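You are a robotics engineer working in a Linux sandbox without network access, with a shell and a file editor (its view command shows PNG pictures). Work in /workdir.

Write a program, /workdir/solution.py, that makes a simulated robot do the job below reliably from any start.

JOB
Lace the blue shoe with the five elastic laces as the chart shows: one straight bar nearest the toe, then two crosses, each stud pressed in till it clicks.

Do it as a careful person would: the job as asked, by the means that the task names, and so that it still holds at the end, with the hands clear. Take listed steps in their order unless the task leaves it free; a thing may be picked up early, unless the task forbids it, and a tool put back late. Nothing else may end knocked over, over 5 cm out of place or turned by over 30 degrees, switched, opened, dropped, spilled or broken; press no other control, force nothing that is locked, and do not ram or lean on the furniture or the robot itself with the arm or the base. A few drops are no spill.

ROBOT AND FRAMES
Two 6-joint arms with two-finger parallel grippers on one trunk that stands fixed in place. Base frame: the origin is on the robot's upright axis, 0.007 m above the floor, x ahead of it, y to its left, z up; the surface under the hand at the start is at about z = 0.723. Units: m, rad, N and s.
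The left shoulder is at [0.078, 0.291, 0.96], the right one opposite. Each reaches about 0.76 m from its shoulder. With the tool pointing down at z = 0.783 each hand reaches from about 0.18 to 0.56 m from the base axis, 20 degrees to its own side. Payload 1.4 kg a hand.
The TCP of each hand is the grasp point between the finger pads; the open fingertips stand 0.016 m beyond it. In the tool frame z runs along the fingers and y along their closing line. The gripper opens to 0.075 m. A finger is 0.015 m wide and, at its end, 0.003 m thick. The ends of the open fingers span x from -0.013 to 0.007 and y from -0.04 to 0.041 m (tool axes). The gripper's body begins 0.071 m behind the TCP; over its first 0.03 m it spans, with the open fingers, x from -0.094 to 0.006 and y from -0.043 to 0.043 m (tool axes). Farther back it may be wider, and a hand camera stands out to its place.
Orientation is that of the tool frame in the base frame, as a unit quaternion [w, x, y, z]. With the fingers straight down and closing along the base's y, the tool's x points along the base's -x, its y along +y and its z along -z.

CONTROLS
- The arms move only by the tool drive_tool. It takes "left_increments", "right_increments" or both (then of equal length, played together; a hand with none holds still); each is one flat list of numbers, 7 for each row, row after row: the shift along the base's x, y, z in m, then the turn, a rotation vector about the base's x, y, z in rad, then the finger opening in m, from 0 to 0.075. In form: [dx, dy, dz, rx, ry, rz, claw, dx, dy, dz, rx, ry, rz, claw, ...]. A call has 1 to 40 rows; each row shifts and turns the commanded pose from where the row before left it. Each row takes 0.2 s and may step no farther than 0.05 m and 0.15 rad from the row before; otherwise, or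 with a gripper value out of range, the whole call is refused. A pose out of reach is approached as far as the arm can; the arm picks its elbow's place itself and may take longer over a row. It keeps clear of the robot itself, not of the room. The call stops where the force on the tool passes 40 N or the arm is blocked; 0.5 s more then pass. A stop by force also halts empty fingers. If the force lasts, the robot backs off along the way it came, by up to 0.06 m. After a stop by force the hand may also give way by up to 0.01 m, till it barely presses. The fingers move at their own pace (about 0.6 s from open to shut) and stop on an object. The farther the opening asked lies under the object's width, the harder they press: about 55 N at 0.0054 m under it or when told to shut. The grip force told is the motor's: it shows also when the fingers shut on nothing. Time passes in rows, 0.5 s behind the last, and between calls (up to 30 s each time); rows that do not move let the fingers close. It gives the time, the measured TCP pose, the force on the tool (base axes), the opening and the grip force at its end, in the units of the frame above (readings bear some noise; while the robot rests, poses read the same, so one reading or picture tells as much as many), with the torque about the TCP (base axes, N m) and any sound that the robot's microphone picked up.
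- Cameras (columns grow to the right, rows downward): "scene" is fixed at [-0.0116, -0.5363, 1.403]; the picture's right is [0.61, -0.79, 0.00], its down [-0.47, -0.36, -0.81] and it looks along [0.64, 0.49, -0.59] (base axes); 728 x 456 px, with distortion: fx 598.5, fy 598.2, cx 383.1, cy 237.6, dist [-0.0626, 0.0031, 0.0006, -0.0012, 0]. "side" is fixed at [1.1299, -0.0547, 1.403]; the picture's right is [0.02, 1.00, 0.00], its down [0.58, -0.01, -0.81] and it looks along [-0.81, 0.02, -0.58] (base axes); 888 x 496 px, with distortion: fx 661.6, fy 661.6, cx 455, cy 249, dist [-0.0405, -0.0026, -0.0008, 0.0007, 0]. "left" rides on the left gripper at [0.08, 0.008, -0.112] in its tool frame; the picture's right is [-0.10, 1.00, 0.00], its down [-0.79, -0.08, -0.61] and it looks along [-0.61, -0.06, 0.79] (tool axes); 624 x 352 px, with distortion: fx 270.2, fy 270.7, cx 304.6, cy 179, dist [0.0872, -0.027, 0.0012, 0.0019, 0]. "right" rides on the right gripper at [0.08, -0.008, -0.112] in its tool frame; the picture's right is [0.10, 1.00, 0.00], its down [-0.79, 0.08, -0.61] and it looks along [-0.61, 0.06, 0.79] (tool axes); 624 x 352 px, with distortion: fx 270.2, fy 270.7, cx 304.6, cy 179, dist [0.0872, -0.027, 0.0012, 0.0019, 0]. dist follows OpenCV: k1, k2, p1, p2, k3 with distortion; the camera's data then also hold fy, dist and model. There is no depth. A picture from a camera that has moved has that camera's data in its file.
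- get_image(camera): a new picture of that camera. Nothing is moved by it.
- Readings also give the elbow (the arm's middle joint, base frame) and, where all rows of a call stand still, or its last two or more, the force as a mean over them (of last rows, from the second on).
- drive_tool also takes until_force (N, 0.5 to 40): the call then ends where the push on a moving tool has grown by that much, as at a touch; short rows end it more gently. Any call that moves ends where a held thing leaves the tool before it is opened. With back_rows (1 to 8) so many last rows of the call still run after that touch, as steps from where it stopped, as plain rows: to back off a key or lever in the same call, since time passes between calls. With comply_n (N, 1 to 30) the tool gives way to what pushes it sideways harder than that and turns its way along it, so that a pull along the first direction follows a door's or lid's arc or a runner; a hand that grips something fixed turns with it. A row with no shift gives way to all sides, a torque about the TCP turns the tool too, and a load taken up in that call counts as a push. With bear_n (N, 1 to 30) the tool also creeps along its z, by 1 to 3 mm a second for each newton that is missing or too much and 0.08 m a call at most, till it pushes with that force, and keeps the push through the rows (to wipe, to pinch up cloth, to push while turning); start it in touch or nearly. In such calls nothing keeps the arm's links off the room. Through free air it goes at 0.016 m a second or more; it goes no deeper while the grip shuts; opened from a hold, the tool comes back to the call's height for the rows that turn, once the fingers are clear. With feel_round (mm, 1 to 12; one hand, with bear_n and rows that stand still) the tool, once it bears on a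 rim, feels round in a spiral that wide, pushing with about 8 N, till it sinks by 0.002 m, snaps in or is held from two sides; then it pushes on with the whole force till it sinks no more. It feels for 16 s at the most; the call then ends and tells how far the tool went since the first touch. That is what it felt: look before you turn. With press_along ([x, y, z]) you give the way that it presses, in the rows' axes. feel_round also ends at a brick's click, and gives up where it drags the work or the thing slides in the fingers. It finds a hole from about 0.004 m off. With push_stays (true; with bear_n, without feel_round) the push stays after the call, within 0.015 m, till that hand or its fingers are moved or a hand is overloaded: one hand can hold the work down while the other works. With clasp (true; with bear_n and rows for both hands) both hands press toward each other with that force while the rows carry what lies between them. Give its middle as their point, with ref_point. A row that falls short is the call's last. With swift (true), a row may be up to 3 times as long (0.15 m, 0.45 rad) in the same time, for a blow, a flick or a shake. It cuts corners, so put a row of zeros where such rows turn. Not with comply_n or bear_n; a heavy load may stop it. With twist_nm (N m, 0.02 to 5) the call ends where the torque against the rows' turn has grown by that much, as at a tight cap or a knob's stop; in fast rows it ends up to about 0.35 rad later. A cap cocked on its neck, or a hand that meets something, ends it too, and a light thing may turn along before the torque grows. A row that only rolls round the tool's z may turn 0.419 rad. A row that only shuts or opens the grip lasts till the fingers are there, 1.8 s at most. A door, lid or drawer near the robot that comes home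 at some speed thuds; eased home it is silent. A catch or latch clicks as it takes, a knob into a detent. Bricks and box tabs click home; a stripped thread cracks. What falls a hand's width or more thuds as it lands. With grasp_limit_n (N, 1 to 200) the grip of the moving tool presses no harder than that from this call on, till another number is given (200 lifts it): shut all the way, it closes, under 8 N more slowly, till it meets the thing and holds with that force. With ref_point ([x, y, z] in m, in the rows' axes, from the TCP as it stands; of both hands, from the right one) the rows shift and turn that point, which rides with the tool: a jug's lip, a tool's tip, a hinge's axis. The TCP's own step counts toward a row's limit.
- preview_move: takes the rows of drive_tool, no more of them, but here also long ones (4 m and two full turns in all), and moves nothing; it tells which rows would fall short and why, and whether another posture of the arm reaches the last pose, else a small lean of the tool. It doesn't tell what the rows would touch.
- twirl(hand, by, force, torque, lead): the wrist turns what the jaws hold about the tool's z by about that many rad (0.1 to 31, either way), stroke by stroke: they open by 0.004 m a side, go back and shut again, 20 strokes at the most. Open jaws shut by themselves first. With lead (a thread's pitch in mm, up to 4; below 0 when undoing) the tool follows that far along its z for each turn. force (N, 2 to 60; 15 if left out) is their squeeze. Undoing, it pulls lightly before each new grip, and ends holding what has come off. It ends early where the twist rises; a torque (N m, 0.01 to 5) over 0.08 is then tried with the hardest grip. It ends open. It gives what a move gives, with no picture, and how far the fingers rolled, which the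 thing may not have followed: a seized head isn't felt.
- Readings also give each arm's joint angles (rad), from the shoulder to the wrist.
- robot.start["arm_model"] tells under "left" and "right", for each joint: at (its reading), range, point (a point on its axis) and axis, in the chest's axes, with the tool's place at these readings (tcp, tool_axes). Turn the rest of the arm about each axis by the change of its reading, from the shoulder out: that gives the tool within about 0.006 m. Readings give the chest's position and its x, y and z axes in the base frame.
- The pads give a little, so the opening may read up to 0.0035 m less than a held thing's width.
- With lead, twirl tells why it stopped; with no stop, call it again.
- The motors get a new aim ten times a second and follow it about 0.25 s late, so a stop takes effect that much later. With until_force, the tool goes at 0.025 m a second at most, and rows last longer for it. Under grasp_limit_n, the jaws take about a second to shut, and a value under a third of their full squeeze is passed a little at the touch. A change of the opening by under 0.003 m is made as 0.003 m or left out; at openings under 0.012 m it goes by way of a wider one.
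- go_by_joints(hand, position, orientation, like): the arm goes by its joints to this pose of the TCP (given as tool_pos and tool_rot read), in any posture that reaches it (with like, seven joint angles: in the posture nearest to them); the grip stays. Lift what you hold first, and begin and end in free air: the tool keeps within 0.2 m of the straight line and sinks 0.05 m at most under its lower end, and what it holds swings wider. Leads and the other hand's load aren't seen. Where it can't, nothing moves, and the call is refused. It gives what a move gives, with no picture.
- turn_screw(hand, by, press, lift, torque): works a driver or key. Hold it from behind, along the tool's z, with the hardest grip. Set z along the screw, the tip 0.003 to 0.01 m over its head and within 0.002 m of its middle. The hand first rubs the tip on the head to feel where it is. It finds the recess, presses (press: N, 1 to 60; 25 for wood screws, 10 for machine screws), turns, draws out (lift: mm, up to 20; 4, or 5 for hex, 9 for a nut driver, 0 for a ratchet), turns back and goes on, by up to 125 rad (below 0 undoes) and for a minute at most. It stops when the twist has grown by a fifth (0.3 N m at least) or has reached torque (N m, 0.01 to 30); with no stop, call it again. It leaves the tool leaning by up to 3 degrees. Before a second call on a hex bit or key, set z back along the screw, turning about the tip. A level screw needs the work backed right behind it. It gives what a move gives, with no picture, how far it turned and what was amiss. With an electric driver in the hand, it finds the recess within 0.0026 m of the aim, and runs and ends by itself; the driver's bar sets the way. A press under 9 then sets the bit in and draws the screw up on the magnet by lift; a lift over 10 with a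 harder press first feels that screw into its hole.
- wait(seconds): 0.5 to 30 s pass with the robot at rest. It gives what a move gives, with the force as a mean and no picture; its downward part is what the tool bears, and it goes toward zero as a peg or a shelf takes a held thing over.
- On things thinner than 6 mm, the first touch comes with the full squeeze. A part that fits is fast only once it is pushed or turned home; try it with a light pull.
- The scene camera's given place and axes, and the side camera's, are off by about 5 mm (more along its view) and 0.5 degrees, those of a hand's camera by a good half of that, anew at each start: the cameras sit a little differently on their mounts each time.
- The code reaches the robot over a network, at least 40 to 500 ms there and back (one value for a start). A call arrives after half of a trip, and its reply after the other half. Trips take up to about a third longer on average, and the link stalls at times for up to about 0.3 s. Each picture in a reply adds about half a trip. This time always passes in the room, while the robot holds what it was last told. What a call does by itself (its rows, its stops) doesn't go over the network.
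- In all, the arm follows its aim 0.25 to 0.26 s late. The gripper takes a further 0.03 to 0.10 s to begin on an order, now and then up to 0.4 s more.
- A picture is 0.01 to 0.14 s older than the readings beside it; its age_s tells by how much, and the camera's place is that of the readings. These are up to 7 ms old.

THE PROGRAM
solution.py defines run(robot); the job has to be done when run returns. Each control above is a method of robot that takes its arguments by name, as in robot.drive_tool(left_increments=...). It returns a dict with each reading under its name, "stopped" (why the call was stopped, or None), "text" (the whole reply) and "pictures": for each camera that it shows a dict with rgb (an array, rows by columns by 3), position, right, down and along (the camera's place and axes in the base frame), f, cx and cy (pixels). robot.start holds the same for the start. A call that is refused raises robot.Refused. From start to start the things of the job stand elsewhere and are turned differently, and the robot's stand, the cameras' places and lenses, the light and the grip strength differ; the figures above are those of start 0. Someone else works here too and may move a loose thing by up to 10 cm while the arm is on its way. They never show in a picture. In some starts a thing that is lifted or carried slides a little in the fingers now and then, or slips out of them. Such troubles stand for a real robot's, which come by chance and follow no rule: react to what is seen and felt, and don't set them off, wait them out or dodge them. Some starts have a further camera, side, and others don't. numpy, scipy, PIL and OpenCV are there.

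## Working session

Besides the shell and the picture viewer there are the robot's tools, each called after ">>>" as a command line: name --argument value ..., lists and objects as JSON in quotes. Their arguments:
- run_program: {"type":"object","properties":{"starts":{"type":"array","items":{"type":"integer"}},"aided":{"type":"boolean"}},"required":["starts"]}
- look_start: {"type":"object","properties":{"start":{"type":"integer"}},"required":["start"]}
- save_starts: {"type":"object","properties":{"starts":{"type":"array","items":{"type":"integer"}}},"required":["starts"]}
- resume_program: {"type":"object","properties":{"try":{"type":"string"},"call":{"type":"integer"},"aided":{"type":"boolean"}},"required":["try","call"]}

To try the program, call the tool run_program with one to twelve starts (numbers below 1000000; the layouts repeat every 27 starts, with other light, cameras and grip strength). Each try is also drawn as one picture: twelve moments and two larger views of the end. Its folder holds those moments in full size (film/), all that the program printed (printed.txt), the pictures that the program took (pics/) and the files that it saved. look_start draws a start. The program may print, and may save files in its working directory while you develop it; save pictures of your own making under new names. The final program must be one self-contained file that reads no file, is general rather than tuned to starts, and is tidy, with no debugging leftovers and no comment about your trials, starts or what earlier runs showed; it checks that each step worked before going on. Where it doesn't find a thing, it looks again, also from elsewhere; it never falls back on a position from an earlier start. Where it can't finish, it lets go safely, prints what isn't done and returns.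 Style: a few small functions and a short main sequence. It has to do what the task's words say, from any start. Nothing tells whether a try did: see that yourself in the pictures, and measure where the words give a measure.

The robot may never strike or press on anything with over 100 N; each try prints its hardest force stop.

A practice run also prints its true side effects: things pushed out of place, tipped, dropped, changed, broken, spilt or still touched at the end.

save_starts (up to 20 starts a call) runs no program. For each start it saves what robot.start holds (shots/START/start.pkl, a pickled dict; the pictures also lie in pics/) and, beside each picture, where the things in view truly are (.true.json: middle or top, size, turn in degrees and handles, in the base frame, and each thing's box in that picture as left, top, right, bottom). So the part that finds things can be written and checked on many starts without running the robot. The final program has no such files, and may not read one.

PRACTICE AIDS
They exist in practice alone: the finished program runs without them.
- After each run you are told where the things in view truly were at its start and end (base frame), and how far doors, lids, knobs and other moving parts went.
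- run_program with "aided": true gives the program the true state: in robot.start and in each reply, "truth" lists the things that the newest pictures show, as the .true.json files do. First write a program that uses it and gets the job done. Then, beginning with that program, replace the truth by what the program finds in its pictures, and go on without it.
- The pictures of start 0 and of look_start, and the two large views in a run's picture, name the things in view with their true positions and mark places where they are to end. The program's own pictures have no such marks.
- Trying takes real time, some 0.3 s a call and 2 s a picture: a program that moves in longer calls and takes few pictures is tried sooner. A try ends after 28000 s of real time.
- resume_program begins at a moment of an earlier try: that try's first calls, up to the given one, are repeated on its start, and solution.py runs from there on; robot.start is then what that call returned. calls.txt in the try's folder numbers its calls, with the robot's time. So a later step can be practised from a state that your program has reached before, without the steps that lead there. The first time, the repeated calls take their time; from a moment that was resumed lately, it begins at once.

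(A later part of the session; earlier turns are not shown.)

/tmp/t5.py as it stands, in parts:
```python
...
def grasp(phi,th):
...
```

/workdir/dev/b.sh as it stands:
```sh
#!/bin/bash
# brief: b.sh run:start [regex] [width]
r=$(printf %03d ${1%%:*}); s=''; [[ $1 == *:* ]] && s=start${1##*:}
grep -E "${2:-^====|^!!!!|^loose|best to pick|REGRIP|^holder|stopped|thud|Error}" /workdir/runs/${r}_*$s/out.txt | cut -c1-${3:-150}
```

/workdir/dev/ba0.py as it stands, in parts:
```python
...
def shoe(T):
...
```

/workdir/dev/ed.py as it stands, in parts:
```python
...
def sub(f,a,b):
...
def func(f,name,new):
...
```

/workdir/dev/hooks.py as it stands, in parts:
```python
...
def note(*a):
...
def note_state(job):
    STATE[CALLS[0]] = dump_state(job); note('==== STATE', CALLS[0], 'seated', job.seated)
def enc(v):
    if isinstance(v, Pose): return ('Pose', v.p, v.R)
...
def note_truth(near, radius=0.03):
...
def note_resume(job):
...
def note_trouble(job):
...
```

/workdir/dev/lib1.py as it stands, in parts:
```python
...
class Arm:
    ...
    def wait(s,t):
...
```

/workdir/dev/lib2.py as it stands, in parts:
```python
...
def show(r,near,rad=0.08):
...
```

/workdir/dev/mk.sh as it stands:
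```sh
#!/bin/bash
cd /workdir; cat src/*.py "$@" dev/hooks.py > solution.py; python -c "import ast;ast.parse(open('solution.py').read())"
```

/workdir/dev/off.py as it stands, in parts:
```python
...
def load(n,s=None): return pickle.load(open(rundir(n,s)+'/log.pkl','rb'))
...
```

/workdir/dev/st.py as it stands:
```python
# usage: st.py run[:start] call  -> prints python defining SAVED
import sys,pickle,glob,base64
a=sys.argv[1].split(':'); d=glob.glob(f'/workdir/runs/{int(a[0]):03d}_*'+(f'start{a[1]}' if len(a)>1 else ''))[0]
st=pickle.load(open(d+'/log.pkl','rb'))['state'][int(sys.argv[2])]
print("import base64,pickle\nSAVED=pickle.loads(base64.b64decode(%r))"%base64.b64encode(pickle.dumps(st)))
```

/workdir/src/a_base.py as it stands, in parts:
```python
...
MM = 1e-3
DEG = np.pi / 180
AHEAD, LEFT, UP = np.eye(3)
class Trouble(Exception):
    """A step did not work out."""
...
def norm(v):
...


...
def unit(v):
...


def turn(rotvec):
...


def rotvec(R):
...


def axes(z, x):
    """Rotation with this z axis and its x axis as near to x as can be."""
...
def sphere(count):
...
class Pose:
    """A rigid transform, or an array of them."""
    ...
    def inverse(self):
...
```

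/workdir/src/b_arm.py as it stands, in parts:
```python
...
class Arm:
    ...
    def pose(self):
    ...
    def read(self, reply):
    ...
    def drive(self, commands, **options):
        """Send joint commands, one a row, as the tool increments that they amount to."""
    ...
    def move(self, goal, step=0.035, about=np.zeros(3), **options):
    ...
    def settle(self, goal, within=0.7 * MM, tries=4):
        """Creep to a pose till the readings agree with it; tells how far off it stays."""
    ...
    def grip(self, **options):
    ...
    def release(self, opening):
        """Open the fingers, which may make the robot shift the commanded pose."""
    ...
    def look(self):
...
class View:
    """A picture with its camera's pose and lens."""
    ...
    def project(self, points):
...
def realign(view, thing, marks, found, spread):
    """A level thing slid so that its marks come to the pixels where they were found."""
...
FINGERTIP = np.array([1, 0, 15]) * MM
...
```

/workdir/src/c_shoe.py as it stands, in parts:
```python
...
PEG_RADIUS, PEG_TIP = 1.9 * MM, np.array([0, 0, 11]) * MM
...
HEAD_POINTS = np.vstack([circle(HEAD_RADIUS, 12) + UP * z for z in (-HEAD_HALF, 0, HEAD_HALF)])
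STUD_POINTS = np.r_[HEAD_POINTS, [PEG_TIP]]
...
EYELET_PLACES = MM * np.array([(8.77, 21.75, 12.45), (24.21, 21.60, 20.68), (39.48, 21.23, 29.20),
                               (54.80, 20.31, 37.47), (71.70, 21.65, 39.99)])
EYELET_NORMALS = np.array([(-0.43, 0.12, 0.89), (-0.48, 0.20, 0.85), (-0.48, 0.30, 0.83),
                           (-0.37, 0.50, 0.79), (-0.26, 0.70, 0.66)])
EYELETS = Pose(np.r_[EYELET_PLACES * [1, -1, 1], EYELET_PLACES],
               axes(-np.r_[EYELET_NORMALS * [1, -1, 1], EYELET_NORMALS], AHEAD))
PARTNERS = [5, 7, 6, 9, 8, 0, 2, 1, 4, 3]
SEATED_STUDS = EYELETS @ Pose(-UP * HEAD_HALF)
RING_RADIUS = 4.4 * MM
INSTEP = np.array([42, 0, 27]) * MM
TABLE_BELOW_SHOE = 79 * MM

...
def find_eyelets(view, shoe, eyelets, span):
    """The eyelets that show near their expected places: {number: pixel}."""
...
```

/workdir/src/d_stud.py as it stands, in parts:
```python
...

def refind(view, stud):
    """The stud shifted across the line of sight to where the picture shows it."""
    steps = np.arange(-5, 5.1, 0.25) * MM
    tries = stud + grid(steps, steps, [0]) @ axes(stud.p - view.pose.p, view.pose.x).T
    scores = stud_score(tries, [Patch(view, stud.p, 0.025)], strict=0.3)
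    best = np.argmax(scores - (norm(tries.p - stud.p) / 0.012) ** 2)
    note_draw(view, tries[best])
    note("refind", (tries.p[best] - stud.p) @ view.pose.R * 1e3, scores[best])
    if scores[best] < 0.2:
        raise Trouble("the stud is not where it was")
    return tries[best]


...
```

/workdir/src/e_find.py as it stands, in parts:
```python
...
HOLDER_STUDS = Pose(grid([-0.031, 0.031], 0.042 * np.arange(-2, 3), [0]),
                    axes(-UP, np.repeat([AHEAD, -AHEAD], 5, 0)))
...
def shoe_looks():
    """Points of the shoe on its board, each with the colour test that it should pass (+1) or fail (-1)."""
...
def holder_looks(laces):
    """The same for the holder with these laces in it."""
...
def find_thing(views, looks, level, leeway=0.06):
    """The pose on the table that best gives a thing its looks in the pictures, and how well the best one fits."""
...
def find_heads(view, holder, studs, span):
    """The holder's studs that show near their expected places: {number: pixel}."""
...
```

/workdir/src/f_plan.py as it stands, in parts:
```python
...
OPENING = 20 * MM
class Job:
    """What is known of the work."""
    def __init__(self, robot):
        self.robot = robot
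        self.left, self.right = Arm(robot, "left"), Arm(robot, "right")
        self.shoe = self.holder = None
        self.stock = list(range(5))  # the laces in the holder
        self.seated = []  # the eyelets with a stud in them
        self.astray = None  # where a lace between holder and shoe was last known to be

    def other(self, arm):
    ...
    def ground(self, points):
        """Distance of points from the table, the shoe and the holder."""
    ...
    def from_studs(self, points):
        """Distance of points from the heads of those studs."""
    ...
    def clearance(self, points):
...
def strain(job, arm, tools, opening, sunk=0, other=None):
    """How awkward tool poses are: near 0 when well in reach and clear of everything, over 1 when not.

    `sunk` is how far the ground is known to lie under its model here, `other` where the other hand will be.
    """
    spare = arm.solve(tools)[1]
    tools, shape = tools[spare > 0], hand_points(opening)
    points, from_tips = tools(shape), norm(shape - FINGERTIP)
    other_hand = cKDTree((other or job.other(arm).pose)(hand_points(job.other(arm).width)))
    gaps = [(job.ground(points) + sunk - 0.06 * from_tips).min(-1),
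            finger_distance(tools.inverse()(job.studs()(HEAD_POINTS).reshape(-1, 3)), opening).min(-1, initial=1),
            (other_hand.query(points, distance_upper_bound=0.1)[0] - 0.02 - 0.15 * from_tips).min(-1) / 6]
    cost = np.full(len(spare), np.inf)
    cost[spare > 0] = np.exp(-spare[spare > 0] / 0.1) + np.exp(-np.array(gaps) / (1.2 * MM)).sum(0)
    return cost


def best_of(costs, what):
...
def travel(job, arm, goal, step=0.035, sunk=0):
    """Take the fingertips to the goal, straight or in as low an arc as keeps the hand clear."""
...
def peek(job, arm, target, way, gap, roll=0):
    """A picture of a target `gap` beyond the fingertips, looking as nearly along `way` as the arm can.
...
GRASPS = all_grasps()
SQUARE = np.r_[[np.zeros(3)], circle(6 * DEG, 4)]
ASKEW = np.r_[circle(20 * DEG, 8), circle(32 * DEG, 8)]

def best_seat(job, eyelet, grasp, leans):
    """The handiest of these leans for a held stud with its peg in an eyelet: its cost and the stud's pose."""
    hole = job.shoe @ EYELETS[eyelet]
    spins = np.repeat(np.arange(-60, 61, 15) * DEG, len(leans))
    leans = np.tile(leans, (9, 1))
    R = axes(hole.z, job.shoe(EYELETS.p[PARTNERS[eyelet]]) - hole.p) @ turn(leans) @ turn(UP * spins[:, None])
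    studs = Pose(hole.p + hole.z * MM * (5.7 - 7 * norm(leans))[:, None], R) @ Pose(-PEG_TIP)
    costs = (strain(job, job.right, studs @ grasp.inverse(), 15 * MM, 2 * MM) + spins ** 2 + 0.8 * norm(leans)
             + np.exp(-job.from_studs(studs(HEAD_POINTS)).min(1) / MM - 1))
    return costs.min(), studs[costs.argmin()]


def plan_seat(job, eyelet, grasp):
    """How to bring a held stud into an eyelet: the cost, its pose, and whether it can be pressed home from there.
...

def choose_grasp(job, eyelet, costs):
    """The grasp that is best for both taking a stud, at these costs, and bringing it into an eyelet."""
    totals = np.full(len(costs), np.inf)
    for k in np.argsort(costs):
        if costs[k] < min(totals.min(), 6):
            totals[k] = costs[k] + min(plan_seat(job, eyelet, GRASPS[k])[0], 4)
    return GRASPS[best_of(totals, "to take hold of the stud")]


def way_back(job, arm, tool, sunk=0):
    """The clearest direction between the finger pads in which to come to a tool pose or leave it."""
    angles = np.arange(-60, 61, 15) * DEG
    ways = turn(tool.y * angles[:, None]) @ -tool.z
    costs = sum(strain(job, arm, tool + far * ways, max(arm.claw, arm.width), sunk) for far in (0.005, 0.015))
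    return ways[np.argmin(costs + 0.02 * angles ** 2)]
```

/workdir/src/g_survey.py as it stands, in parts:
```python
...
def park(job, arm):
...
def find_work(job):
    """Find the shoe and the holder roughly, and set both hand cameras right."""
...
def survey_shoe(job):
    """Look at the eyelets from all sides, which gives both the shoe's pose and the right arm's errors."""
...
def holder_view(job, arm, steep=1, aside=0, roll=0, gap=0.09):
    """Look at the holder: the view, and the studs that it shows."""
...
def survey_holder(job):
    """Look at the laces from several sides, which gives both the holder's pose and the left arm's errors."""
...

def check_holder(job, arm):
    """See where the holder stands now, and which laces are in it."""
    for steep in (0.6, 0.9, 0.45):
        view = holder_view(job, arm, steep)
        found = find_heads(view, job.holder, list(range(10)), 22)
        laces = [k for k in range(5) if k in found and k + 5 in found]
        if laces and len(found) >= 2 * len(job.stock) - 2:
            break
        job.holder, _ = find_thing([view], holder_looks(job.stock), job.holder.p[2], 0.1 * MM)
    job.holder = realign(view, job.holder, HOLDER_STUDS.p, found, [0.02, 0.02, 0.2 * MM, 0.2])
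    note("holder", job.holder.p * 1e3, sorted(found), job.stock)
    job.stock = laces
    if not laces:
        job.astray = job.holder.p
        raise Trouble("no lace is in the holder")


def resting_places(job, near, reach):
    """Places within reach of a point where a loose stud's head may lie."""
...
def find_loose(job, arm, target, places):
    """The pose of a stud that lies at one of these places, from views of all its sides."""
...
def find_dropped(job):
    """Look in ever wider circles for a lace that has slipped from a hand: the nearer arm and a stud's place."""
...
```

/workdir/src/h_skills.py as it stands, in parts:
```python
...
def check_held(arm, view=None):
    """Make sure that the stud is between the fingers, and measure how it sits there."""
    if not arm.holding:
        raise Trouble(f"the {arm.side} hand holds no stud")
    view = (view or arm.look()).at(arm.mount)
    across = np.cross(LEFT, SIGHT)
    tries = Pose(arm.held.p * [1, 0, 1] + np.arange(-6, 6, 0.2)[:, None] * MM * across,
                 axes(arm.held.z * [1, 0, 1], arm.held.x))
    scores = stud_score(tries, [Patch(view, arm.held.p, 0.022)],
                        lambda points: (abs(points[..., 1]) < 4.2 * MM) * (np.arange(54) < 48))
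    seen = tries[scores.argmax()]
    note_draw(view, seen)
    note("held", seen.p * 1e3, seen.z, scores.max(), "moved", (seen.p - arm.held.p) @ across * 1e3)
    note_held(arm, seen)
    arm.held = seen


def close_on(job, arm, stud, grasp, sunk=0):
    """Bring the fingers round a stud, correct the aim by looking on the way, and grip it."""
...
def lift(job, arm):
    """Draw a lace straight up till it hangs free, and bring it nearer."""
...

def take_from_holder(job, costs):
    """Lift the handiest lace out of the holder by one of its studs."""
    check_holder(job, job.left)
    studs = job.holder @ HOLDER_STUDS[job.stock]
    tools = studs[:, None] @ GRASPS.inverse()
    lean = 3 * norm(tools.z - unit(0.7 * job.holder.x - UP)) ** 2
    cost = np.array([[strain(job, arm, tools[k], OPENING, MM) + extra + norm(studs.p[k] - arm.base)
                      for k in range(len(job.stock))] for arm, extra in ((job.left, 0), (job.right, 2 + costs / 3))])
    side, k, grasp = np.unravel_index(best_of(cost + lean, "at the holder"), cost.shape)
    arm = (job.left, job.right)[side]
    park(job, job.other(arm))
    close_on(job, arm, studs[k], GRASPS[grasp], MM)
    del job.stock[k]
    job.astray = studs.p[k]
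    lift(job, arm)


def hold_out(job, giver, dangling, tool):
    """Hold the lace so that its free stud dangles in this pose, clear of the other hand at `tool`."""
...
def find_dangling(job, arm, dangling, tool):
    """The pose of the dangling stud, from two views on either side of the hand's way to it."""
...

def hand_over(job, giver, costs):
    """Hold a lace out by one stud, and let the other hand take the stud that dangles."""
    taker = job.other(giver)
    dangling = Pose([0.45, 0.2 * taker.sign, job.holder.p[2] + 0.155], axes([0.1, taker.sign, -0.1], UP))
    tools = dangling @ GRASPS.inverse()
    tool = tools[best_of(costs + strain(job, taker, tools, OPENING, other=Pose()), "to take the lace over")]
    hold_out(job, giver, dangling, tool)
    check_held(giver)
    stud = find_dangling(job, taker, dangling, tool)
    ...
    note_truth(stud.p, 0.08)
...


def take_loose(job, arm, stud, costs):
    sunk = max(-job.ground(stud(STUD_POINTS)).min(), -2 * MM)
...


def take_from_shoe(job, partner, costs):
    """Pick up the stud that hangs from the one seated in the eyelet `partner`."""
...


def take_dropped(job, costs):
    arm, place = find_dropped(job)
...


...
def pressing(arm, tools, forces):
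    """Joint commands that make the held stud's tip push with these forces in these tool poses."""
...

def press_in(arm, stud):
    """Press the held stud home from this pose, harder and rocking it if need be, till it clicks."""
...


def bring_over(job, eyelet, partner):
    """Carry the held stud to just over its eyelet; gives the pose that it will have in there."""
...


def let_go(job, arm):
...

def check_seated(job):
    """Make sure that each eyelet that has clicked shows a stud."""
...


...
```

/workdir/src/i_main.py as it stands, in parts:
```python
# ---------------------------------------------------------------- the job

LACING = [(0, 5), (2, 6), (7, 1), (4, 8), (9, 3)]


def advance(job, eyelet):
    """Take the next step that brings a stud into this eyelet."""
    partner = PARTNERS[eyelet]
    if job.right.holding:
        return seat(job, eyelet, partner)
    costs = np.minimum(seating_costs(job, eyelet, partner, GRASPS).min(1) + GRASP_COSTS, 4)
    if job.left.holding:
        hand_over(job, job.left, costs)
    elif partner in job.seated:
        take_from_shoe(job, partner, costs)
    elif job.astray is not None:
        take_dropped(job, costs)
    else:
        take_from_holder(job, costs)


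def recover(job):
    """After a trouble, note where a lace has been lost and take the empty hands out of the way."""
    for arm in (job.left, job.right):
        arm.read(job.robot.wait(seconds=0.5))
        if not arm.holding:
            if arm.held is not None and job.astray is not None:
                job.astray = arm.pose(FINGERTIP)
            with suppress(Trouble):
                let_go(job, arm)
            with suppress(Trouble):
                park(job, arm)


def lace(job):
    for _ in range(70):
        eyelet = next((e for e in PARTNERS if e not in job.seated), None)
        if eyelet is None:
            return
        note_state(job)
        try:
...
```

```bash
cd /workdir && dev/b.sh 31 "^LAY" 260 | sed 's/\.0\b//g; s/  */ /g'
```

```text
LAY 0 50 0 [([6, 42, 9], 182, 110)] [([0, 31, 15], 227, 80)] [([-3, 34, 12], 182, 83)]
LAY 0 50 0.015 [([-5, 39, 10], 191, 103)] [([-2, 28, 15], 228, 80)] [([-3, 34, 12], 211, 78)]
LAY 0 75 0 [([10, 40, 12], 175, 103)] [([2, 25, 17], 234, 74)] [([-3, 33, 12], 182, 87)]
LAY 0 75 0.015 [([-2, 37, 12], 173, 104)] [([-2, 24, 16], 224, 83)] [([-4, 33, 13], 182, 90)]
LAY 0 100 0.01 [([-2, 39, 14], 143, 117)] [([-2, 17, 17], 261, 78)] [([-10, 33, 11], 179, 87)]
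LAY 2 50 0 [([38, 41, 27], 192, 104)] [([32, 30, 29], 196, 83)] [([28, 35, 23], 185, 79)]
LAY 2 50 0.015 [([22, 41, 26], 189, 103)] [([22, 28, 26], 214, 79)] [([15, 31, 20], 221, 71)]
LAY 2 75 0 [([41, 37, 27], 164, 103)] [([32, 28, 30], 218, 77)] [([28, 34, 23], 190, 77)]
LAY 2 75 0.015 [([26, 37, 27], 164, 103)] [([31, 28, 30], 172, 91)] [([28, 35, 23], 184, 79)]
LAY 2 100 0.01 [([28, 36, 27], 136, 113)] [([24, 19, 31], 230, 84)] [([-1, 21, 17], 265, 59)]
LAY 1 50 0 [([27, 39, 19], 196, 103)] [([18, 31, 21], 211, 77)] [([14, 33, 19], 193, 83)]
LAY 1 50 0.015 [([12, 38, 20], 195, 104)] [([9, 24, 20], 240, 69)] [([-2, 25, 16], 218, 82)]
LAY 1 75 0 [([28, 38, 20], 178, 104)] [([17, 26, 23], 238, 68)] [([14, 34, 19], 191, 85)]
LAY 1 75 0.015 [([14, 36, 20], 171, 104)] [([17, 26, 23], 240, 67)] [([14, 34, 19], 193, 83)]
LAY 1 100 0.01 [([16, 37, 22], 145, 112)] [([12, 15, 23], 260, 72)] [([12, 16, 23], 18, 85)]
LAY 4 50 0 [([72, 33, 37], 191, 114)] [([67, 25, 46], 223, 80)] [([66, 30, 39], 172, 83)]
LAY 4 50 0.015 [([58, 35, 36], 188, 101)] [([68, 26, 44], 198, 84)] [([68, 28, 41], 183, 78)]
LAY 4 75 0 [([75, 33, 37], 163, 105)] [([69, 22, 50], 49, 93)] [([66, 29, 40], 181, 80)]
LAY 4 75 0.015 [([59, 32, 35], 162, 104)] [([66, 23, 48], 237, 86)] [([67, 29, 40], 178, 80)]
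LAY 4 100 0.01 [([64, 33, 35], 160, 102)] [([67, 18, 52], 22, 93)] [([66, 29, 40], 182, 80)]
LAY 3 50 0 [([55, 38, 36], 186, 102)] [([57, 31, 37], 151, 94)] [([47, 32, 33], 172, 84)]
LAY 3 50 0.015 [([40, 38, 34], 190, 103)] [([51, 29, 38], 168, 90)] [([47, 32, 33], 171, 85)]
LAY 3 75 0 [([59, 35, 36], 167, 103)] [([64, 27, 42], 182, 86)] [([65, 32, 37], 170, 77)]
LAY 3 75 0.015 [([43, 34, 35], 159, 102)] [([51, 27, 41], 158, 91)] [([48, 33, 32], 153, 92)]
LAY 3 100 0.01 [([51, 32, 36], 149, 103)] [([49, 23, 45], 61, 96)] [([46, 32, 33], 165, 88)]
```

```bash
cd /workdir && cat > /tmp/x.py <<'E'
def run(robot):
    job = Job(robot); note_resume(job); arm = job.right
    def loose():
        S = [t for t in TRUTH[0] if 'stud' in t['name'] and 0.025 < norm(np.subtract(t['centre'], arm.pose(arm.held.p))) < 0.075]
        return [((job.shoe.inverse()(np.array(t['centre'])) * 1e3).round().tolist(), (t['yaw'] + 72) % 360, t['tilt']) for t in S]
    first = True
    for e in (0, 2, 1, 4, 3):
        _, stud, _ = plan_seat(job, e, arm.held)
        def way(az): return np.cos(az * DEG) * job.shoe.y + np.sin(az * DEG) * job.shoe.x
        for az, drag, over in [(30, 30, 0), (45, 20, 0), (30, 10, 0.012), (50, 30, 0.012), (60, 0, 0.012)]:
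            R = axes(-UP + 0.2 * job.shoe.x, way(az))
            S = Pose(stud.p - 0.014 * stud.z, R)
            tool = S @ arm.held.inverse()
            try:
                travel(job, arm, tool + (0.09 * UP + 0.055 * way(drag)))
                if first: arm.look(); first = False
                arm.move(tool + ((0.03 + 0.027 * np.sin(drag * DEG)) * UP + 0.055 * way(drag)), 0.012)
                b = loose()
                arm.move(stud @ arm.held.inverse() + (-0.012 * stud.z - over * stud.x), 0.008, FINGERTIP)
                c = loose()
                arm.move(stud @ arm.held.inverse() + -0.006 * stud.z, 0.008)
                note('LAY', e, az, drag, over, b, c, loose())
                arm.move(arm.pose + (0.05 * UP + 0.03 * job.shoe.y), 0.02)
            except Trouble as t: note('LAY', e, az, t)
E
dev/mk.sh /tmp/st.py /tmp/x.py
```

```text
(no output)
```

>>> resume_program --try "028_start3" --call 76 --aided true

```text
start 3: the program ran to its end; ended at 591 s after 126 calls; force stops 0; side effects: elastic b is still touched; picture: runs/032_start3/film.png
truly, at the start (base frame, m): orange elastic lace middle [0.633, 0.019, 0.745]; lace stud middle [0.603, 0.025, 0.745], turned -100.0 degrees; lace stud middle [0.664, 0.014, 0.745], turned 80.0 degrees; orange elastic lace middle [0.626, -0.022, 0.745]; lace stud middle [0.595, -0.017, 0.745], turned -100.0 degrees; lace stud middle [0.656, -0.028, 0.745], turned 80.0 degrees; orange elastic lace middle [0.618, -0.063, 0.745]; lace stud middle [0.588, -0.058, 0.745], turned -100.0 degrees; lace stud middle [0.649, -0.069, 0.745], turned 80.0 degrees; orange elastic lace middle [0.611, -0.105, 0.745]; lace stud middle [0.58, -0.099, 0.745], turned -100.0 degrees; lace stud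 middle [0.641, -0.11, 0.745], turned 80.0 degrees; orange elastic lace middle [0.603, -0.146, 0.745]; lace stud middle [0.573, -0.141, 0.745], turned -100.0 degrees; lace stud middle [0.634, -0.152, 0.745], turned 80.0 degrees; blue shoe tongue middle [0.456, -0.383, 0.829], turned to -6.5 degrees (shut -43.0, open 0.0)
truly, at the end (base frame, m): orange elastic lace middle [0.633, 0.019, 0.745]; lace stud middle [0.603, 0.025, 0.745], turned -100.0 degrees; lace stud middle [0.664, 0.014, 0.745], turned 80.0 degrees; orange elastic lace middle [0.459, -0.368, 0.887]; lace stud middle [0.459, -0.368, 0.857], turned 139.0 degrees; lace stud middle [0.452, -0.377, 0.902], turned -46.0 degrees; orange elastic lace middle [0.618, -0.063, 0.745]; lace stud middle [0.588, -0.058, 0.745], turned -100.0 degrees; lace stud middle [0.649, -0.069, 0.745], turned 80.0 degrees; orange elastic lace middle [0.611, -0.105, 0.745]; lace stud middle [0.58, -0.099, 0.745], turned -100.0 degrees; lace stud middle [0.641, -0.11, 0.745], turned 80.0 degrees; orange elastic lace middle [0.603, -0.146, 0.745]; lace stud middle [0.573, -0.14, 0.745], turned -100.0 degrees; lace stud middle [0.634, -0.152, 0.745], turned 80.0 degrees; blue shoe tongue middle [0.457, -0.382, 0.829], turned to -7.0 degrees (shut -43.0, open 0.0)
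truly, parts that move: blue shoe tongue turns from -43 (shut) to 0 (open) degrees: -6.5 at the start, -7.2 to -6.5 on the way, -7 at the end
```

```bash
cd /workdir && dev/b.sh 32 "^LAY" 260 | sed 's/\.0\b//g; s/  */ /g'
```

```text
LAY 0 30 30 0 [([30, 37, 23], 199, 106)] [([3, 33, 15], 235, 33)] [([-2, 36, 12], 240, 35)]
LAY 0 45 20 0 [([24, 40, 18], 188, 105)] [([0, 35, 15], 232, 35)] [([0, 38, 13], 233, 38)]
LAY 0 30 10 0.012 [([13, 43, 13], 207, 105)] [([-5, 23, 16], 248, 42)] [([-7, 31, 13], 227, 53)]
LAY 0 50 30 0.012 [([35, 34, 28], 188, 105)] [([-1, 23, 17], 239, 44)] [([-6, 33, 13], 233, 46)]
LAY 0 60 0 0.012 [([10, 40, 14], 179, 105)] [([-4, 23, 16], 249, 73)] [([-7, 33, 13], 209, 80)]
LAY 2 30 30 0 [([64, 35, 41], 211, 102)] [([28, 34, 26], 228, 35)] [([28, 35, 25], 231, 37)]
LAY 2 45 20 0 [([56, 38, 38], 198, 102)] [([28, 33, 26], 231, 28)] [([28, 34, 25], 229, 35)]
LAY 2 30 10 0.012 [([45, 43, 33], 212, 101)] [([29, 24, 32], 237, 28)] [([29, 24, 32], 237, 28)]
LAY 2 50 30 0.012 [([68, 32, 43], 189, 104)] [([31, 25, 34], 241, 2)] [([28, 33, 26], 232, 29)]
LAY 2 60 0 0.012 [([41, 40, 30], 181, 101)] [([8, 9, 15], 290, 36)] [([8, 10, 15], 294, 32)]
LAY 1 30 30 0 [([53, 35, 35], 235, 101)] [([20, 32, 24], 37, 120)] [([19, 34, 21], 27, 108)]
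LAY 1 45 20 0 [([45, 35, 31], 226, 105)] [([17, 30, 22], 11, 102)] [([14, 32, 20], 10, 102)]
LAY 1 30 10 0.012 [([34, 40, 25], 240, 102)] [([3, 15, 19], 10, 100)] [([-3, 21, 17], 307, 64)]
LAY 1 50 30 0.012 [([56, 33, 36], 220, 102)] [([28, 24, 31], 229, 29)] [([28, 24, 31], 229, 29)]
LAY 1 60 0 0.012 [([28, 37, 22], 183, 104)] [([14, 23, 23], 242, 42)] [([14, 24, 23], 262, 42)]
LAY 4 30 30 0 [([99, 25, 52], 217, 100)] [([96, 10, 44], 185, 53)] [([98, 14, 43], 179, 58)]
LAY 4 45 20 0 [([90, 32, 48], 166, 107)] [([67, 26, 45], 212, 61)] [([67, 27, 46], 216, 57)]
LAY 4 30 10 0.012 [([80, 33, 40], 187, 102)] [([65, 19, 51], 248, 76)] [([68, 28, 40], 165, 87)]
LAY 4 50 30 0.012 [([102, 22, 51], 169, 102)] [([103, -16, 27], 152, 78)] [([104, -17, 24], 161, 88)]
LAY 4 60 0 0.012 [([73, 32, 36], 163, 105)] [([65, 19, 49], 266, 82)] [([61, 29, 41], 173, 87)]
LAY 3 30 30 0 [([82, 31, 48], 187, 102)] [([67, 29, 39], 206, 50)] [([66, 31, 37], 213, 42)]
LAY 3 45 20 0 [([77, 31, 46], 178, 102)] [([66, 28, 40], 159, 86)] [([65, 30, 37], 156, 86)]
LAY 3 30 10 0.012 [([66, 35, 40], 190, 103)] [([48, 21, 41], 242, 56)] [([47, 28, 36], 157, 94)]
LAY 3 50 30 0.012 [([86, 28, 49], 173, 102)] [([65, 20, 48], 228, 64)] [([49, 29, 39], 244, 13)]
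LAY 3 60 0 0.012 [([59, 33, 37], 168, 101)] [([45, 21, 41], 239, 59)] [([40, 27, 36], 207, 81)]
```

```bash
cd /workdir && python - <<'E'
exec(open('dev/ed.py').read())
sub('c_shoe.py','''EYELETS = Pose(np.r_[EYELET_PLACES * [1, -1, 1], EYELET_PLACES],
               axes(-np.r_[EYELET_NORMALS * [1, -1, 1], EYELET_NORMALS], AHEAD))
PARTNERS = [5, 7, 6, 9, 8, 0, 2, 1, 4, 3]
''','''EYELET_PLACES, EYELET_NORMALS = (np.r_[half * [1, -1, 1], half] for half in (EYELET_PLACES, EYELET_NORMALS))

# The chart: a bar 0-5, a cross 2-6 and 1-7, a cross 4-8 and 3-9.
LACING = np.array([0, 5, 2, 6, 1, 7, 4, 8, 3, 9])
PARTNERS = [5, 7, 6, 9, 8, 0, 2, 1, 4, 3]
EYELETS = Pose(EYELET_PLACES, axes(-EYELET_NORMALS, EYELET_PLACES[PARTNERS] - EYELET_PLACES))
''')
sub('f_plan.py','''        self.seated = []  # the eyelets with a stud in them
        self.astray = None  # where a lace between holder and shoe was last known to be
''','''        self.order = LACING.tolist()
        self.seated = []  # the eyelets with a stud in them
        self.astray = None  # where a lace between holder and shoe was last known to be
        self.regrips = 0  # how often the present stud has been given up for a new grip

    @property
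    def to_do(self):
        return [e for e in self.order if e not in self.seated]

    @property
    def tethered(self):
        """Whether the present lace has one stud in the shoe already."""
        return PARTNERS[self.to_do[0]] in self.seated
''')
sub('f_plan.py','''    cost[spare > 0] = np.exp(-spare[spare > 0] / 0.1) + np.exp(-np.array(gaps) / (1.2 * MM)).sum(0)
    return cost
''','''    cost[spare > 0] = np.exp(-np.array(gaps) / (1.2 * MM)).sum(0)
    return cost + np.exp(-abs(spare) / 0.1) + 4 * np.exp(-abs(spare) / 0.025)
''')
func('f_plan.py','best_seat','''
def best_seat(job, grasp, leans):
    """The handiest of these leans for a held stud with its peg in the next eyelet: its cost and the stud's pose."""
    hole = job.shoe @ EYELETS[job.to_do[0]]
    spins = np.repeat(np.arange(-60, 61, 15) * DEG, len(leans))
    leans = np.tile(leans, (9, 1))
    tips = Pose(UP * MM * (5.7 - 7 * norm(leans))[:, None], turn(leans) @ turn(UP * spins[:, None]))
    studs = hole @ tips @ Pose(-PEG_TIP)
    costs = (strain(job, job.right, studs @ grasp.inverse(), 15 * MM, 2 * MM) + spins ** 2 + 0.8 * norm(leans)
             + np.exp(-job.from_studs(studs(HEAD_POINTS)).min(1) / MM - 1))
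    return costs.min(), studs[costs.argmin()]
''')
func('f_plan.py','plan_seat','''
def plan_seat(job, grasp):
    """How to bring a held stud into the next eyelet: the cost, its pose, and whether it can be pressed home so.

    If not, it is only stood askew in the eyelet, to be gripped anew.
    """
    cost, stud = best_seat(job, grasp, SQUARE)
    cost += grasp.z[0] ** 2 + 8 * (1 - grasp.z[2]) ** 2
    bother = 0.8 + 0.4 * job.regrips
    if job.tethered and cost > bother:
        detour, askew = best_seat(job, grasp, ASKEW)
        if min(bother, 2.5) + detour < cost:
            return min(bother, 2.5) + detour, askew, False
    return cost, stud, True
''')
func('f_plan.py','choose_grasp','''
def choose_grasp(job, arm, costs):
    """The grasp that is best for both taking a stud, at these costs, and what the hand does with it next."""
    totals = costs + (4 if arm is job.right else 0) + 0.3 * (1 - GRASPS.z[:, 2])
    for k in np.argsort(costs) if arm is job.right else []:
        if costs[k] < min(totals.min(), 6):
            totals[k] = min(totals[k], costs[k] + plan_seat(job, GRASPS[k])[0])
    return GRASPS[best_of(0.8 * totals, "to take hold of the stud")]
''')
sub('f_plan.py','for far in (0.005, 0.015))','for far in (0.005, 0.015, 0.035))')
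func('g_survey.py','check_holder','''
def find_again(job, view, thing, looks):
    """Where a thing that has been moved stands now, from this view and that of the scene camera."""
    scene = View(job.robot.get_image(camera="scene")["pictures"]["scene"])
    return find_thing([view, scene], looks, thing.p[2], 0.1 * MM)[0]


def check_holder(job):
    """See where the holder stands now; gives the laces in it that show."""
    for steep in (0.6, 0.9, 0.45, 0.7):
        view = holder_view(job, job.left if job.holder.p[1] > -0.17 else job.right, steep)
        found = find_heads(view, job.holder, job.stock + [k + 5 for k in job.stock], 22)
        holder = realign(view, job.holder, HOLDER_STUDS.p, found, [0.02, 0.02, 0.2 * MM, 0.2])
        note("holder", holder.p * 1e3, sorted(found), job.stock)
        if len(found) > 1.5 * len(job.stock):
            job.holder = holder
            return [k for k in job.stock if k in found]
        job.holder = find_again(job, view, job.holder, holder_looks(job.stock))
    raise Trouble("the laces in the holder cannot be made out")


def shoe_marks(job, view, span):
    """The empty eyelets, and the heads of the studs in the others, that a picture shows: two of {number: pixel}."""
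    rings, heads = find_eyelets(view, job.shoe, range(10), span), {}
    for e in set(job.seated) - set(rings):
        with suppress(Trouble):
            heads[10 + e] = view.project(refind(view, job.shoe @ SEATED_STUDS[e], 0.4).p)
    return rings, heads


def check_shoe(job):
    """See where the shoe stands now, and make sure that no eyelet that has clicked is empty."""
    job.right.claw = 0.075
    for ahead, span in [(0.6, 14), (0.9, 25), (0.5, 25), (0.7, 25)]:
        view = peek(job, job.right, job.shoe(INSTEP), job.shoe.R @ [ahead, 0, -1], 0.045)
        rings, heads = shoe_marks(job, view, span)
        if len(rings) + len(heads) >= 5:
            break
        if span > 14:
            job.shoe = find_again(job, view, job.shoe, shoe_looks())
    else:
        raise Trouble("the shoe cannot be made out")
    shoe = realign(view, job.shoe, np.r_[EYELETS.p, SEATED_STUDS.p], rings | heads, [0.01, 0.01, 0.1 * MM, 0.03])
    note("shoe", sorted(rings), sorted(heads), job.shoe.R.T @ (shoe(INSTEP) - job.shoe(INSTEP)) * 1e3, rotvec(shoe.R @ job.shoe.R.T)[2] / DEG, norm(view.project(shoe(np.r_[EYELETS.p, SEATED_STUDS.p][list(rings | heads)])) - list((rings | heads).values())))
    job.shoe = shoe
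    if set(rings) & set(job.seated):
        job.seated, job.astray = [e for e in job.seated if e not in rings], job.shoe(INSTEP)
        raise Trouble("a stud has come out again")
''')
sub('d_stud.py','def refind(view, stud):','def refind(view, stud, least=0.2):')
sub('d_stud.py','if scores[best] < 0.2:','if scores[best] < least:')

sub('h_skills.py','''    tries = Pose(arm.held.p * [1, 0, 1] + np.arange(-6, 6, 0.2)[:, None] * MM * across,
                 axes(arm.held.z * [1, 0, 1], arm.held.x))
''','''    slides = np.arange(-6, 6, 0.2) * MM
    tries = Pose(arm.held.p * [1, 0, 1] + slides[:, None] * across, axes(arm.held.z * [1, 0, 1], arm.held.x))
''')
sub('h_skills.py','seen = tries[scores.argmax()]','seen = tries[np.argmax(scores - (slides / 0.015) ** 2)]')
func('h_skills.py','take_from_holder','''
def take_from_holder(job):
    """Lift the handiest lace out of the holder by one of its studs, with the left hand if it reaches."""
    laces = check_holder(job)
    studs = job.holder @ HOLDER_STUDS[laces]
    tools = studs[:, None] @ GRASPS.inverse()
    costs = np.array([[strain(job, arm, tools[k], OPENING, MM) + extra + norm(studs.p[k] - arm.base)
                       for k in range(len(laces))] for arm, extra in ((job.left, 0), (job.right, 2))])
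    costs += 3 * norm(tools.z - unit(0.7 * job.holder.x - UP)) ** 2
    side, k, _ = np.unravel_index(best_of(costs, "at the holder"), costs.shape)
    arm = (job.left, job.right)[side]
    park(job, job.other(arm))
    close_on(job, arm, studs[k], choose_grasp(job, arm, costs[side, k] - costs.min()), MM)
    job.stock.remove(laces[k])
    job.astray = studs.p[k]
    lift(job, arm)
''')
func('h_skills.py','hand_over','''
def hand_over(job, giver):
    """Hold a lace out by one stud, and let the other hand take the stud that dangles."""
    taker = job.other(giver)
    dangling = Pose([0.45, 0.2 * taker.sign, job.holder.p[2] + 0.155], axes([0.1, taker.sign, -0.1], UP))
    costs = strain(job, taker, dangling @ GRASPS.inverse(), OPENING, other=Pose())
    tool = dangling @ choose_grasp(job, taker, costs).inverse()
    hold_out(job, giver, dangling, tool)
    check_held(giver)
    stud = find_dangling(job, taker, dangling, tool)
    note("dangling", (stud.p - dangling.p) * 1e3)
    note_truth(stud.p, 0.08)
    tools = stud @ GRASPS.inverse()
    costs = strain(job, taker, tools, OPENING) + 0.2 * norm(rotvec(tools.R @ tool.R.T)) ** 2
    close_on(job, taker, stud, choose_grasp(job, taker, costs))
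    giver.release(0.03)
    park(job, giver)
''')
func('h_skills.py','take_loose','''
def take_loose(job, arm, stud):
    sunk = max(-job.ground(stud(STUD_POINTS)).min(), -2 * MM)
    costs = strain(job, arm, stud @ GRASPS.inverse(), OPENING, sunk)
    close_on(job, arm, stud, choose_grasp(job, arm, costs), sunk)
''')
func('h_skills.py','take_from_shoe','''
def take_from_shoe(job):
    """Pick up the free stud of the lace whose other stud is in the shoe."""
    arm, anchor = job.right, EYELETS.p[PARTNERS[job.to_do[0]]]
    likely = job.shoe(anchor * [1, -1.6, 1] - [0.005, 0, 0.003])
    stud = find_loose(job, arm, likely, resting_places(job, job.shoe(anchor), 0.072))
    take_loose(job, arm, stud)
    ways = 0.01 * sphere(200)
    arm.move(arm.pose + ways[np.argmax(job.clearance(stud.p + ways) + 0.5 * ways @ (UP - 0.5 * stud.z))], 0.005)
''')
func('h_skills.py','take_dropped','''
def take_dropped(job):
    arm, place = find_dropped(job)
    take_loose(job, arm, find_loose(job, arm, place, resting_places(job, place, 0.03)))
    lift(job, arm)
''')
func('h_skills.py','press_in','''
def press_in(job, stud):
    """Press the held stud home from this pose, harder and rocking it if need be, till it clicks.

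    The push is aimed at the sole, so that it cannot tip the shoe.
    """
    arm, local = job.right, job.shoe.inverse() @ stud
    on_sole = local.p - local.z * (local.p[2] + SOLE_BELOW_SHOE) / local.z[2]
    way = unit(job.shoe(on_sole.clip([-1, -0.024, -1], [1, 0.024, 1])) - stud.p)
    lag, arm.clicked = arm.lag.copy(), False
    arm.move(stud @ arm.held.inverse())
    arm.lag = lag
    stages = np.array([(0, 3), (0, 14), (0, 24), (0, 31), (0, 37), (0.15, 36), (-0.15, 36), (0.3, 36), (-0.3, 36)])
    for before, stage in zip(stages, stages[1:]):
        leans, forces = np.linspace(before, stage, 8).T[..., None]
        tools = Pose(stud(PEG_TIP), turn(leans * arm.pose.y) @ stud.R) @ Pose(-PEG_TIP) @ arm.held.inverse()
        arm.drive(pressing(arm, tools, forces * way))
        gone = (stud.inverse() @ arm.pose @ arm.held)(PEG_TIP) - PEG_TIP
        note("pressed", stage, gone * 1e3)
        if arm.clicked or norm(gone - 4 * MM * UP) > 9 * MM:
            break
    arm.drive(np.linspace(arm.command, arm.q, 6)[1:])
''')
sub('c_shoe.py','TABLE_BELOW_SHOE = 79 * MM','SOLE_BELOW_SHOE, TABLE_BELOW_SHOE = 58 * MM, 79 * MM')
func('h_skills.py','bring_over','''
def lay_across(job, stud):
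    """Lower a lace beyond the far row of eyelets; drawn across from there, its free stud tips up onto its peg."""
    arm, (x, y, _) = job.right, EYELETS.p[job.to_do[0]]
    across, heelward = -np.sign(y) * job.shoe.y, min(0.022, 0.074 - x)
    place = stud.p - 0.014 * stud.z + 0.052 * across + 0.03 * UP + heelward * (job.shoe.x + 0.5 * UP)
    leans = np.linspace(0.2, 1, 5)
    studs = Pose(place, axes(leans[:, None] * job.shoe.x - UP, across + (0.3 + 22 * heelward) * job.shoe.x))
    tools = studs @ arm.held.inverse()
    costs = strain(job, arm, tools, arm.width) + strain(job, arm, tools + 0.05 * UP, arm.width) + leans / 2
    tool = tools[costs.argmin()] if costs.min() < 6 else Pose(place, stud.R) @ arm.held.inverse()
    note("lay", costs)
    travel(job, arm, tool + 0.05 * UP)
    arm.move(tool, 0.012)


def aim(job, stud):
    """Hold the stud just short of this pose and look: gives the pose anew, and whether to press it home there."""
    arm = job.right
    travel(job, arm, stud @ arm.held.inverse() + -0.014 * stud.z, 0.008, 2 * MM)
    view = arm.look()
    check_held(arm, view)
    found = find_eyelets(view, job.shoe, job.to_do, 10)
    shoe = realign(view, job.shoe, EYELETS.p, found, [2 * MM, 2 * MM, 2 * MM, 0.005])
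    cost, stud, home = plan_seat(job, arm.held)
    note("aim", job.to_do[0], sorted(found), (shoe.p - job.shoe.p) * 1e3, "cost", cost, "home", home, "turn", rotvec((job.shoe @ EYELETS[job.to_do[0]]).R.T @ stud.R) / DEG)
    stud = shoe @ job.shoe.inverse() @ stud
    arm.settle(stud @ arm.held.inverse() + -0.008 * stud.z, 1.5 * MM)
    return stud, home
''')
func('h_skills.py','check_seated','')
func('h_skills.py','seat','''
def insert(job):
    """Bring the held stud into the next eyelet; tells whether it has clicked."""
    arm, (cost, stud, _) = job.right, plan_seat(job, job.right.held)
    if cost > 5:
        return False
    if not job.tethered:
        lay_across(job, stud)
    for _ in range(2):
        stud, home = aim(job, stud)
        if not home:
            arm.settle(stud @ arm.held.inverse(), 1.2 * MM, 2)
            return False
        with suppress(Trouble):
            press_in(job, stud + -0.004 * stud.z)
        note_truth(arm.pose(arm.held.p), 0.012)
        if arm.clicked:
            return True
        arm.move(arm.pose + -0.012 * stud.z, 0.006)
    return False


def seat(job):
    """Press the stud in the right hand into the next eyelet; if it will not go in, give it up for a new grip."""
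    if insert(job):
        job.seated, job.astray, job.regrips = job.seated + job.to_do[:1], None, 0
        let_go(job, job.right)
        return check_shoe(job)
    note("REGRIP")
    job.regrips += 1
    if job.tethered:
        let_go(job, job.right)
    else:
        lift(job, job.right)
        hand_over(job, job.right)
''')
open('src/i_main.py','w').write('''# ---------------------------------------------------------------- the job

def advance(job):
    """Take the next step that brings a stud into the next eyelet."""
    if job.right.holding:
        seat(job)
    elif job.left.holding:
        hand_over(job, job.left)
    elif job.tethered:
        take_from_shoe(job)
    elif job.astray is not None:
        take_dropped(job)
    else:
        take_from_holder(job)


def recover(job):
    """After a trouble, note where a lace has been lost and take the empty hands out of the way."""
    for arm in (job.left, job.right):
        arm.read(job.robot.wait(seconds=0.5))
        if not arm.holding:
            if arm.held is not None and job.astray is not None:
                job.astray = arm.pose(FINGERTIP)
            with suppress(Trouble):
                let_go(job, arm)
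            with suppress(Trouble):
                park(job, arm)


def lace(job):
    """Fill the eyelets one by one; each lace begins on the side that is farther from the right arm."""
    if job.shoe.inverse()(job.right.base)[1] < 0 and not job.seated:
        job.order = ((LACING + 5) % 10).tolist()
    for _ in range(90):
        note_state(job)
        try:
            advance(job)
        except Trouble as trouble:
            print(f"Trying again: {trouble}.")
            note_trouble(job)
            recover(job)
        if not job.to_do:
            return
    raise Trouble("too many steps went wrong")


def run(robot):
    job = Job(robot)
    note_resume(job)
    if job.shoe is None:
        find_work(job)
        survey_holder(job)
        park(job, job.left)
        survey_shoe(job)
    lace(job)
    park(job, job.right)


''')
s=open('dev/hooks.py').read()
s=s.replace("""note('==== STATE', CALLS[0], 'seated', job.seated)""","""note('==== STATE', CALLS[0], 'seated', job.seated)
    if job.regrips > globals().get('MAX_REGRIPS', 5): raise RuntimeError('enough regrips')""")
open('dev/hooks.py','w').write(s)
E
dev/mk.sh; python dev/lint.py; ls shots | tr '\n' ' '; python -c "
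import json;d=json.load(open('/workdir/shots/7/pics/000_scene.true.json'));print(str(d)[:600])"
```

```text
UNDEFINED SAVED in note_resume
unused globals ['contextlib', 'time']
0 1 10 11 12 13 14 15 16 17 18 19 2 20 21 22 23 24 25 26 3 4 5 6 7 8 9 {'time_s': 0.0, 'things': [{'name': 'orange elastic lace', 'centre': [0.585, -0.032, 0.756], 'corners': [[0.612, -0.036, 0.756], [0.612, -0.036, 0.756], [0.558, -0.028, 0.756], [0.558, -0.028, 0.756]], 'top_z': 0.756, 'box': [392, 231, 416, 238]}, {'name': 'lace stud', 'centre': [0.554, -0.028, 0.756], 'size': [0.012, 0.012, 0.016], 'yaw': -98.0, 'tilt': 0, 'foot_top_z': [0.748, 0.764], 'box': [386, 233, 392, 241]}, {'name': 'lace stud', 'centre': [0.616, -0.037, 0.756], 'size': [0.012, 0.012, 0.016], 'yaw': 82.0, 'tilt': 0, 'foot_top_z': [0.748, 0.764], 'box': [415, 226, 422, 234]}, {'name': 
```

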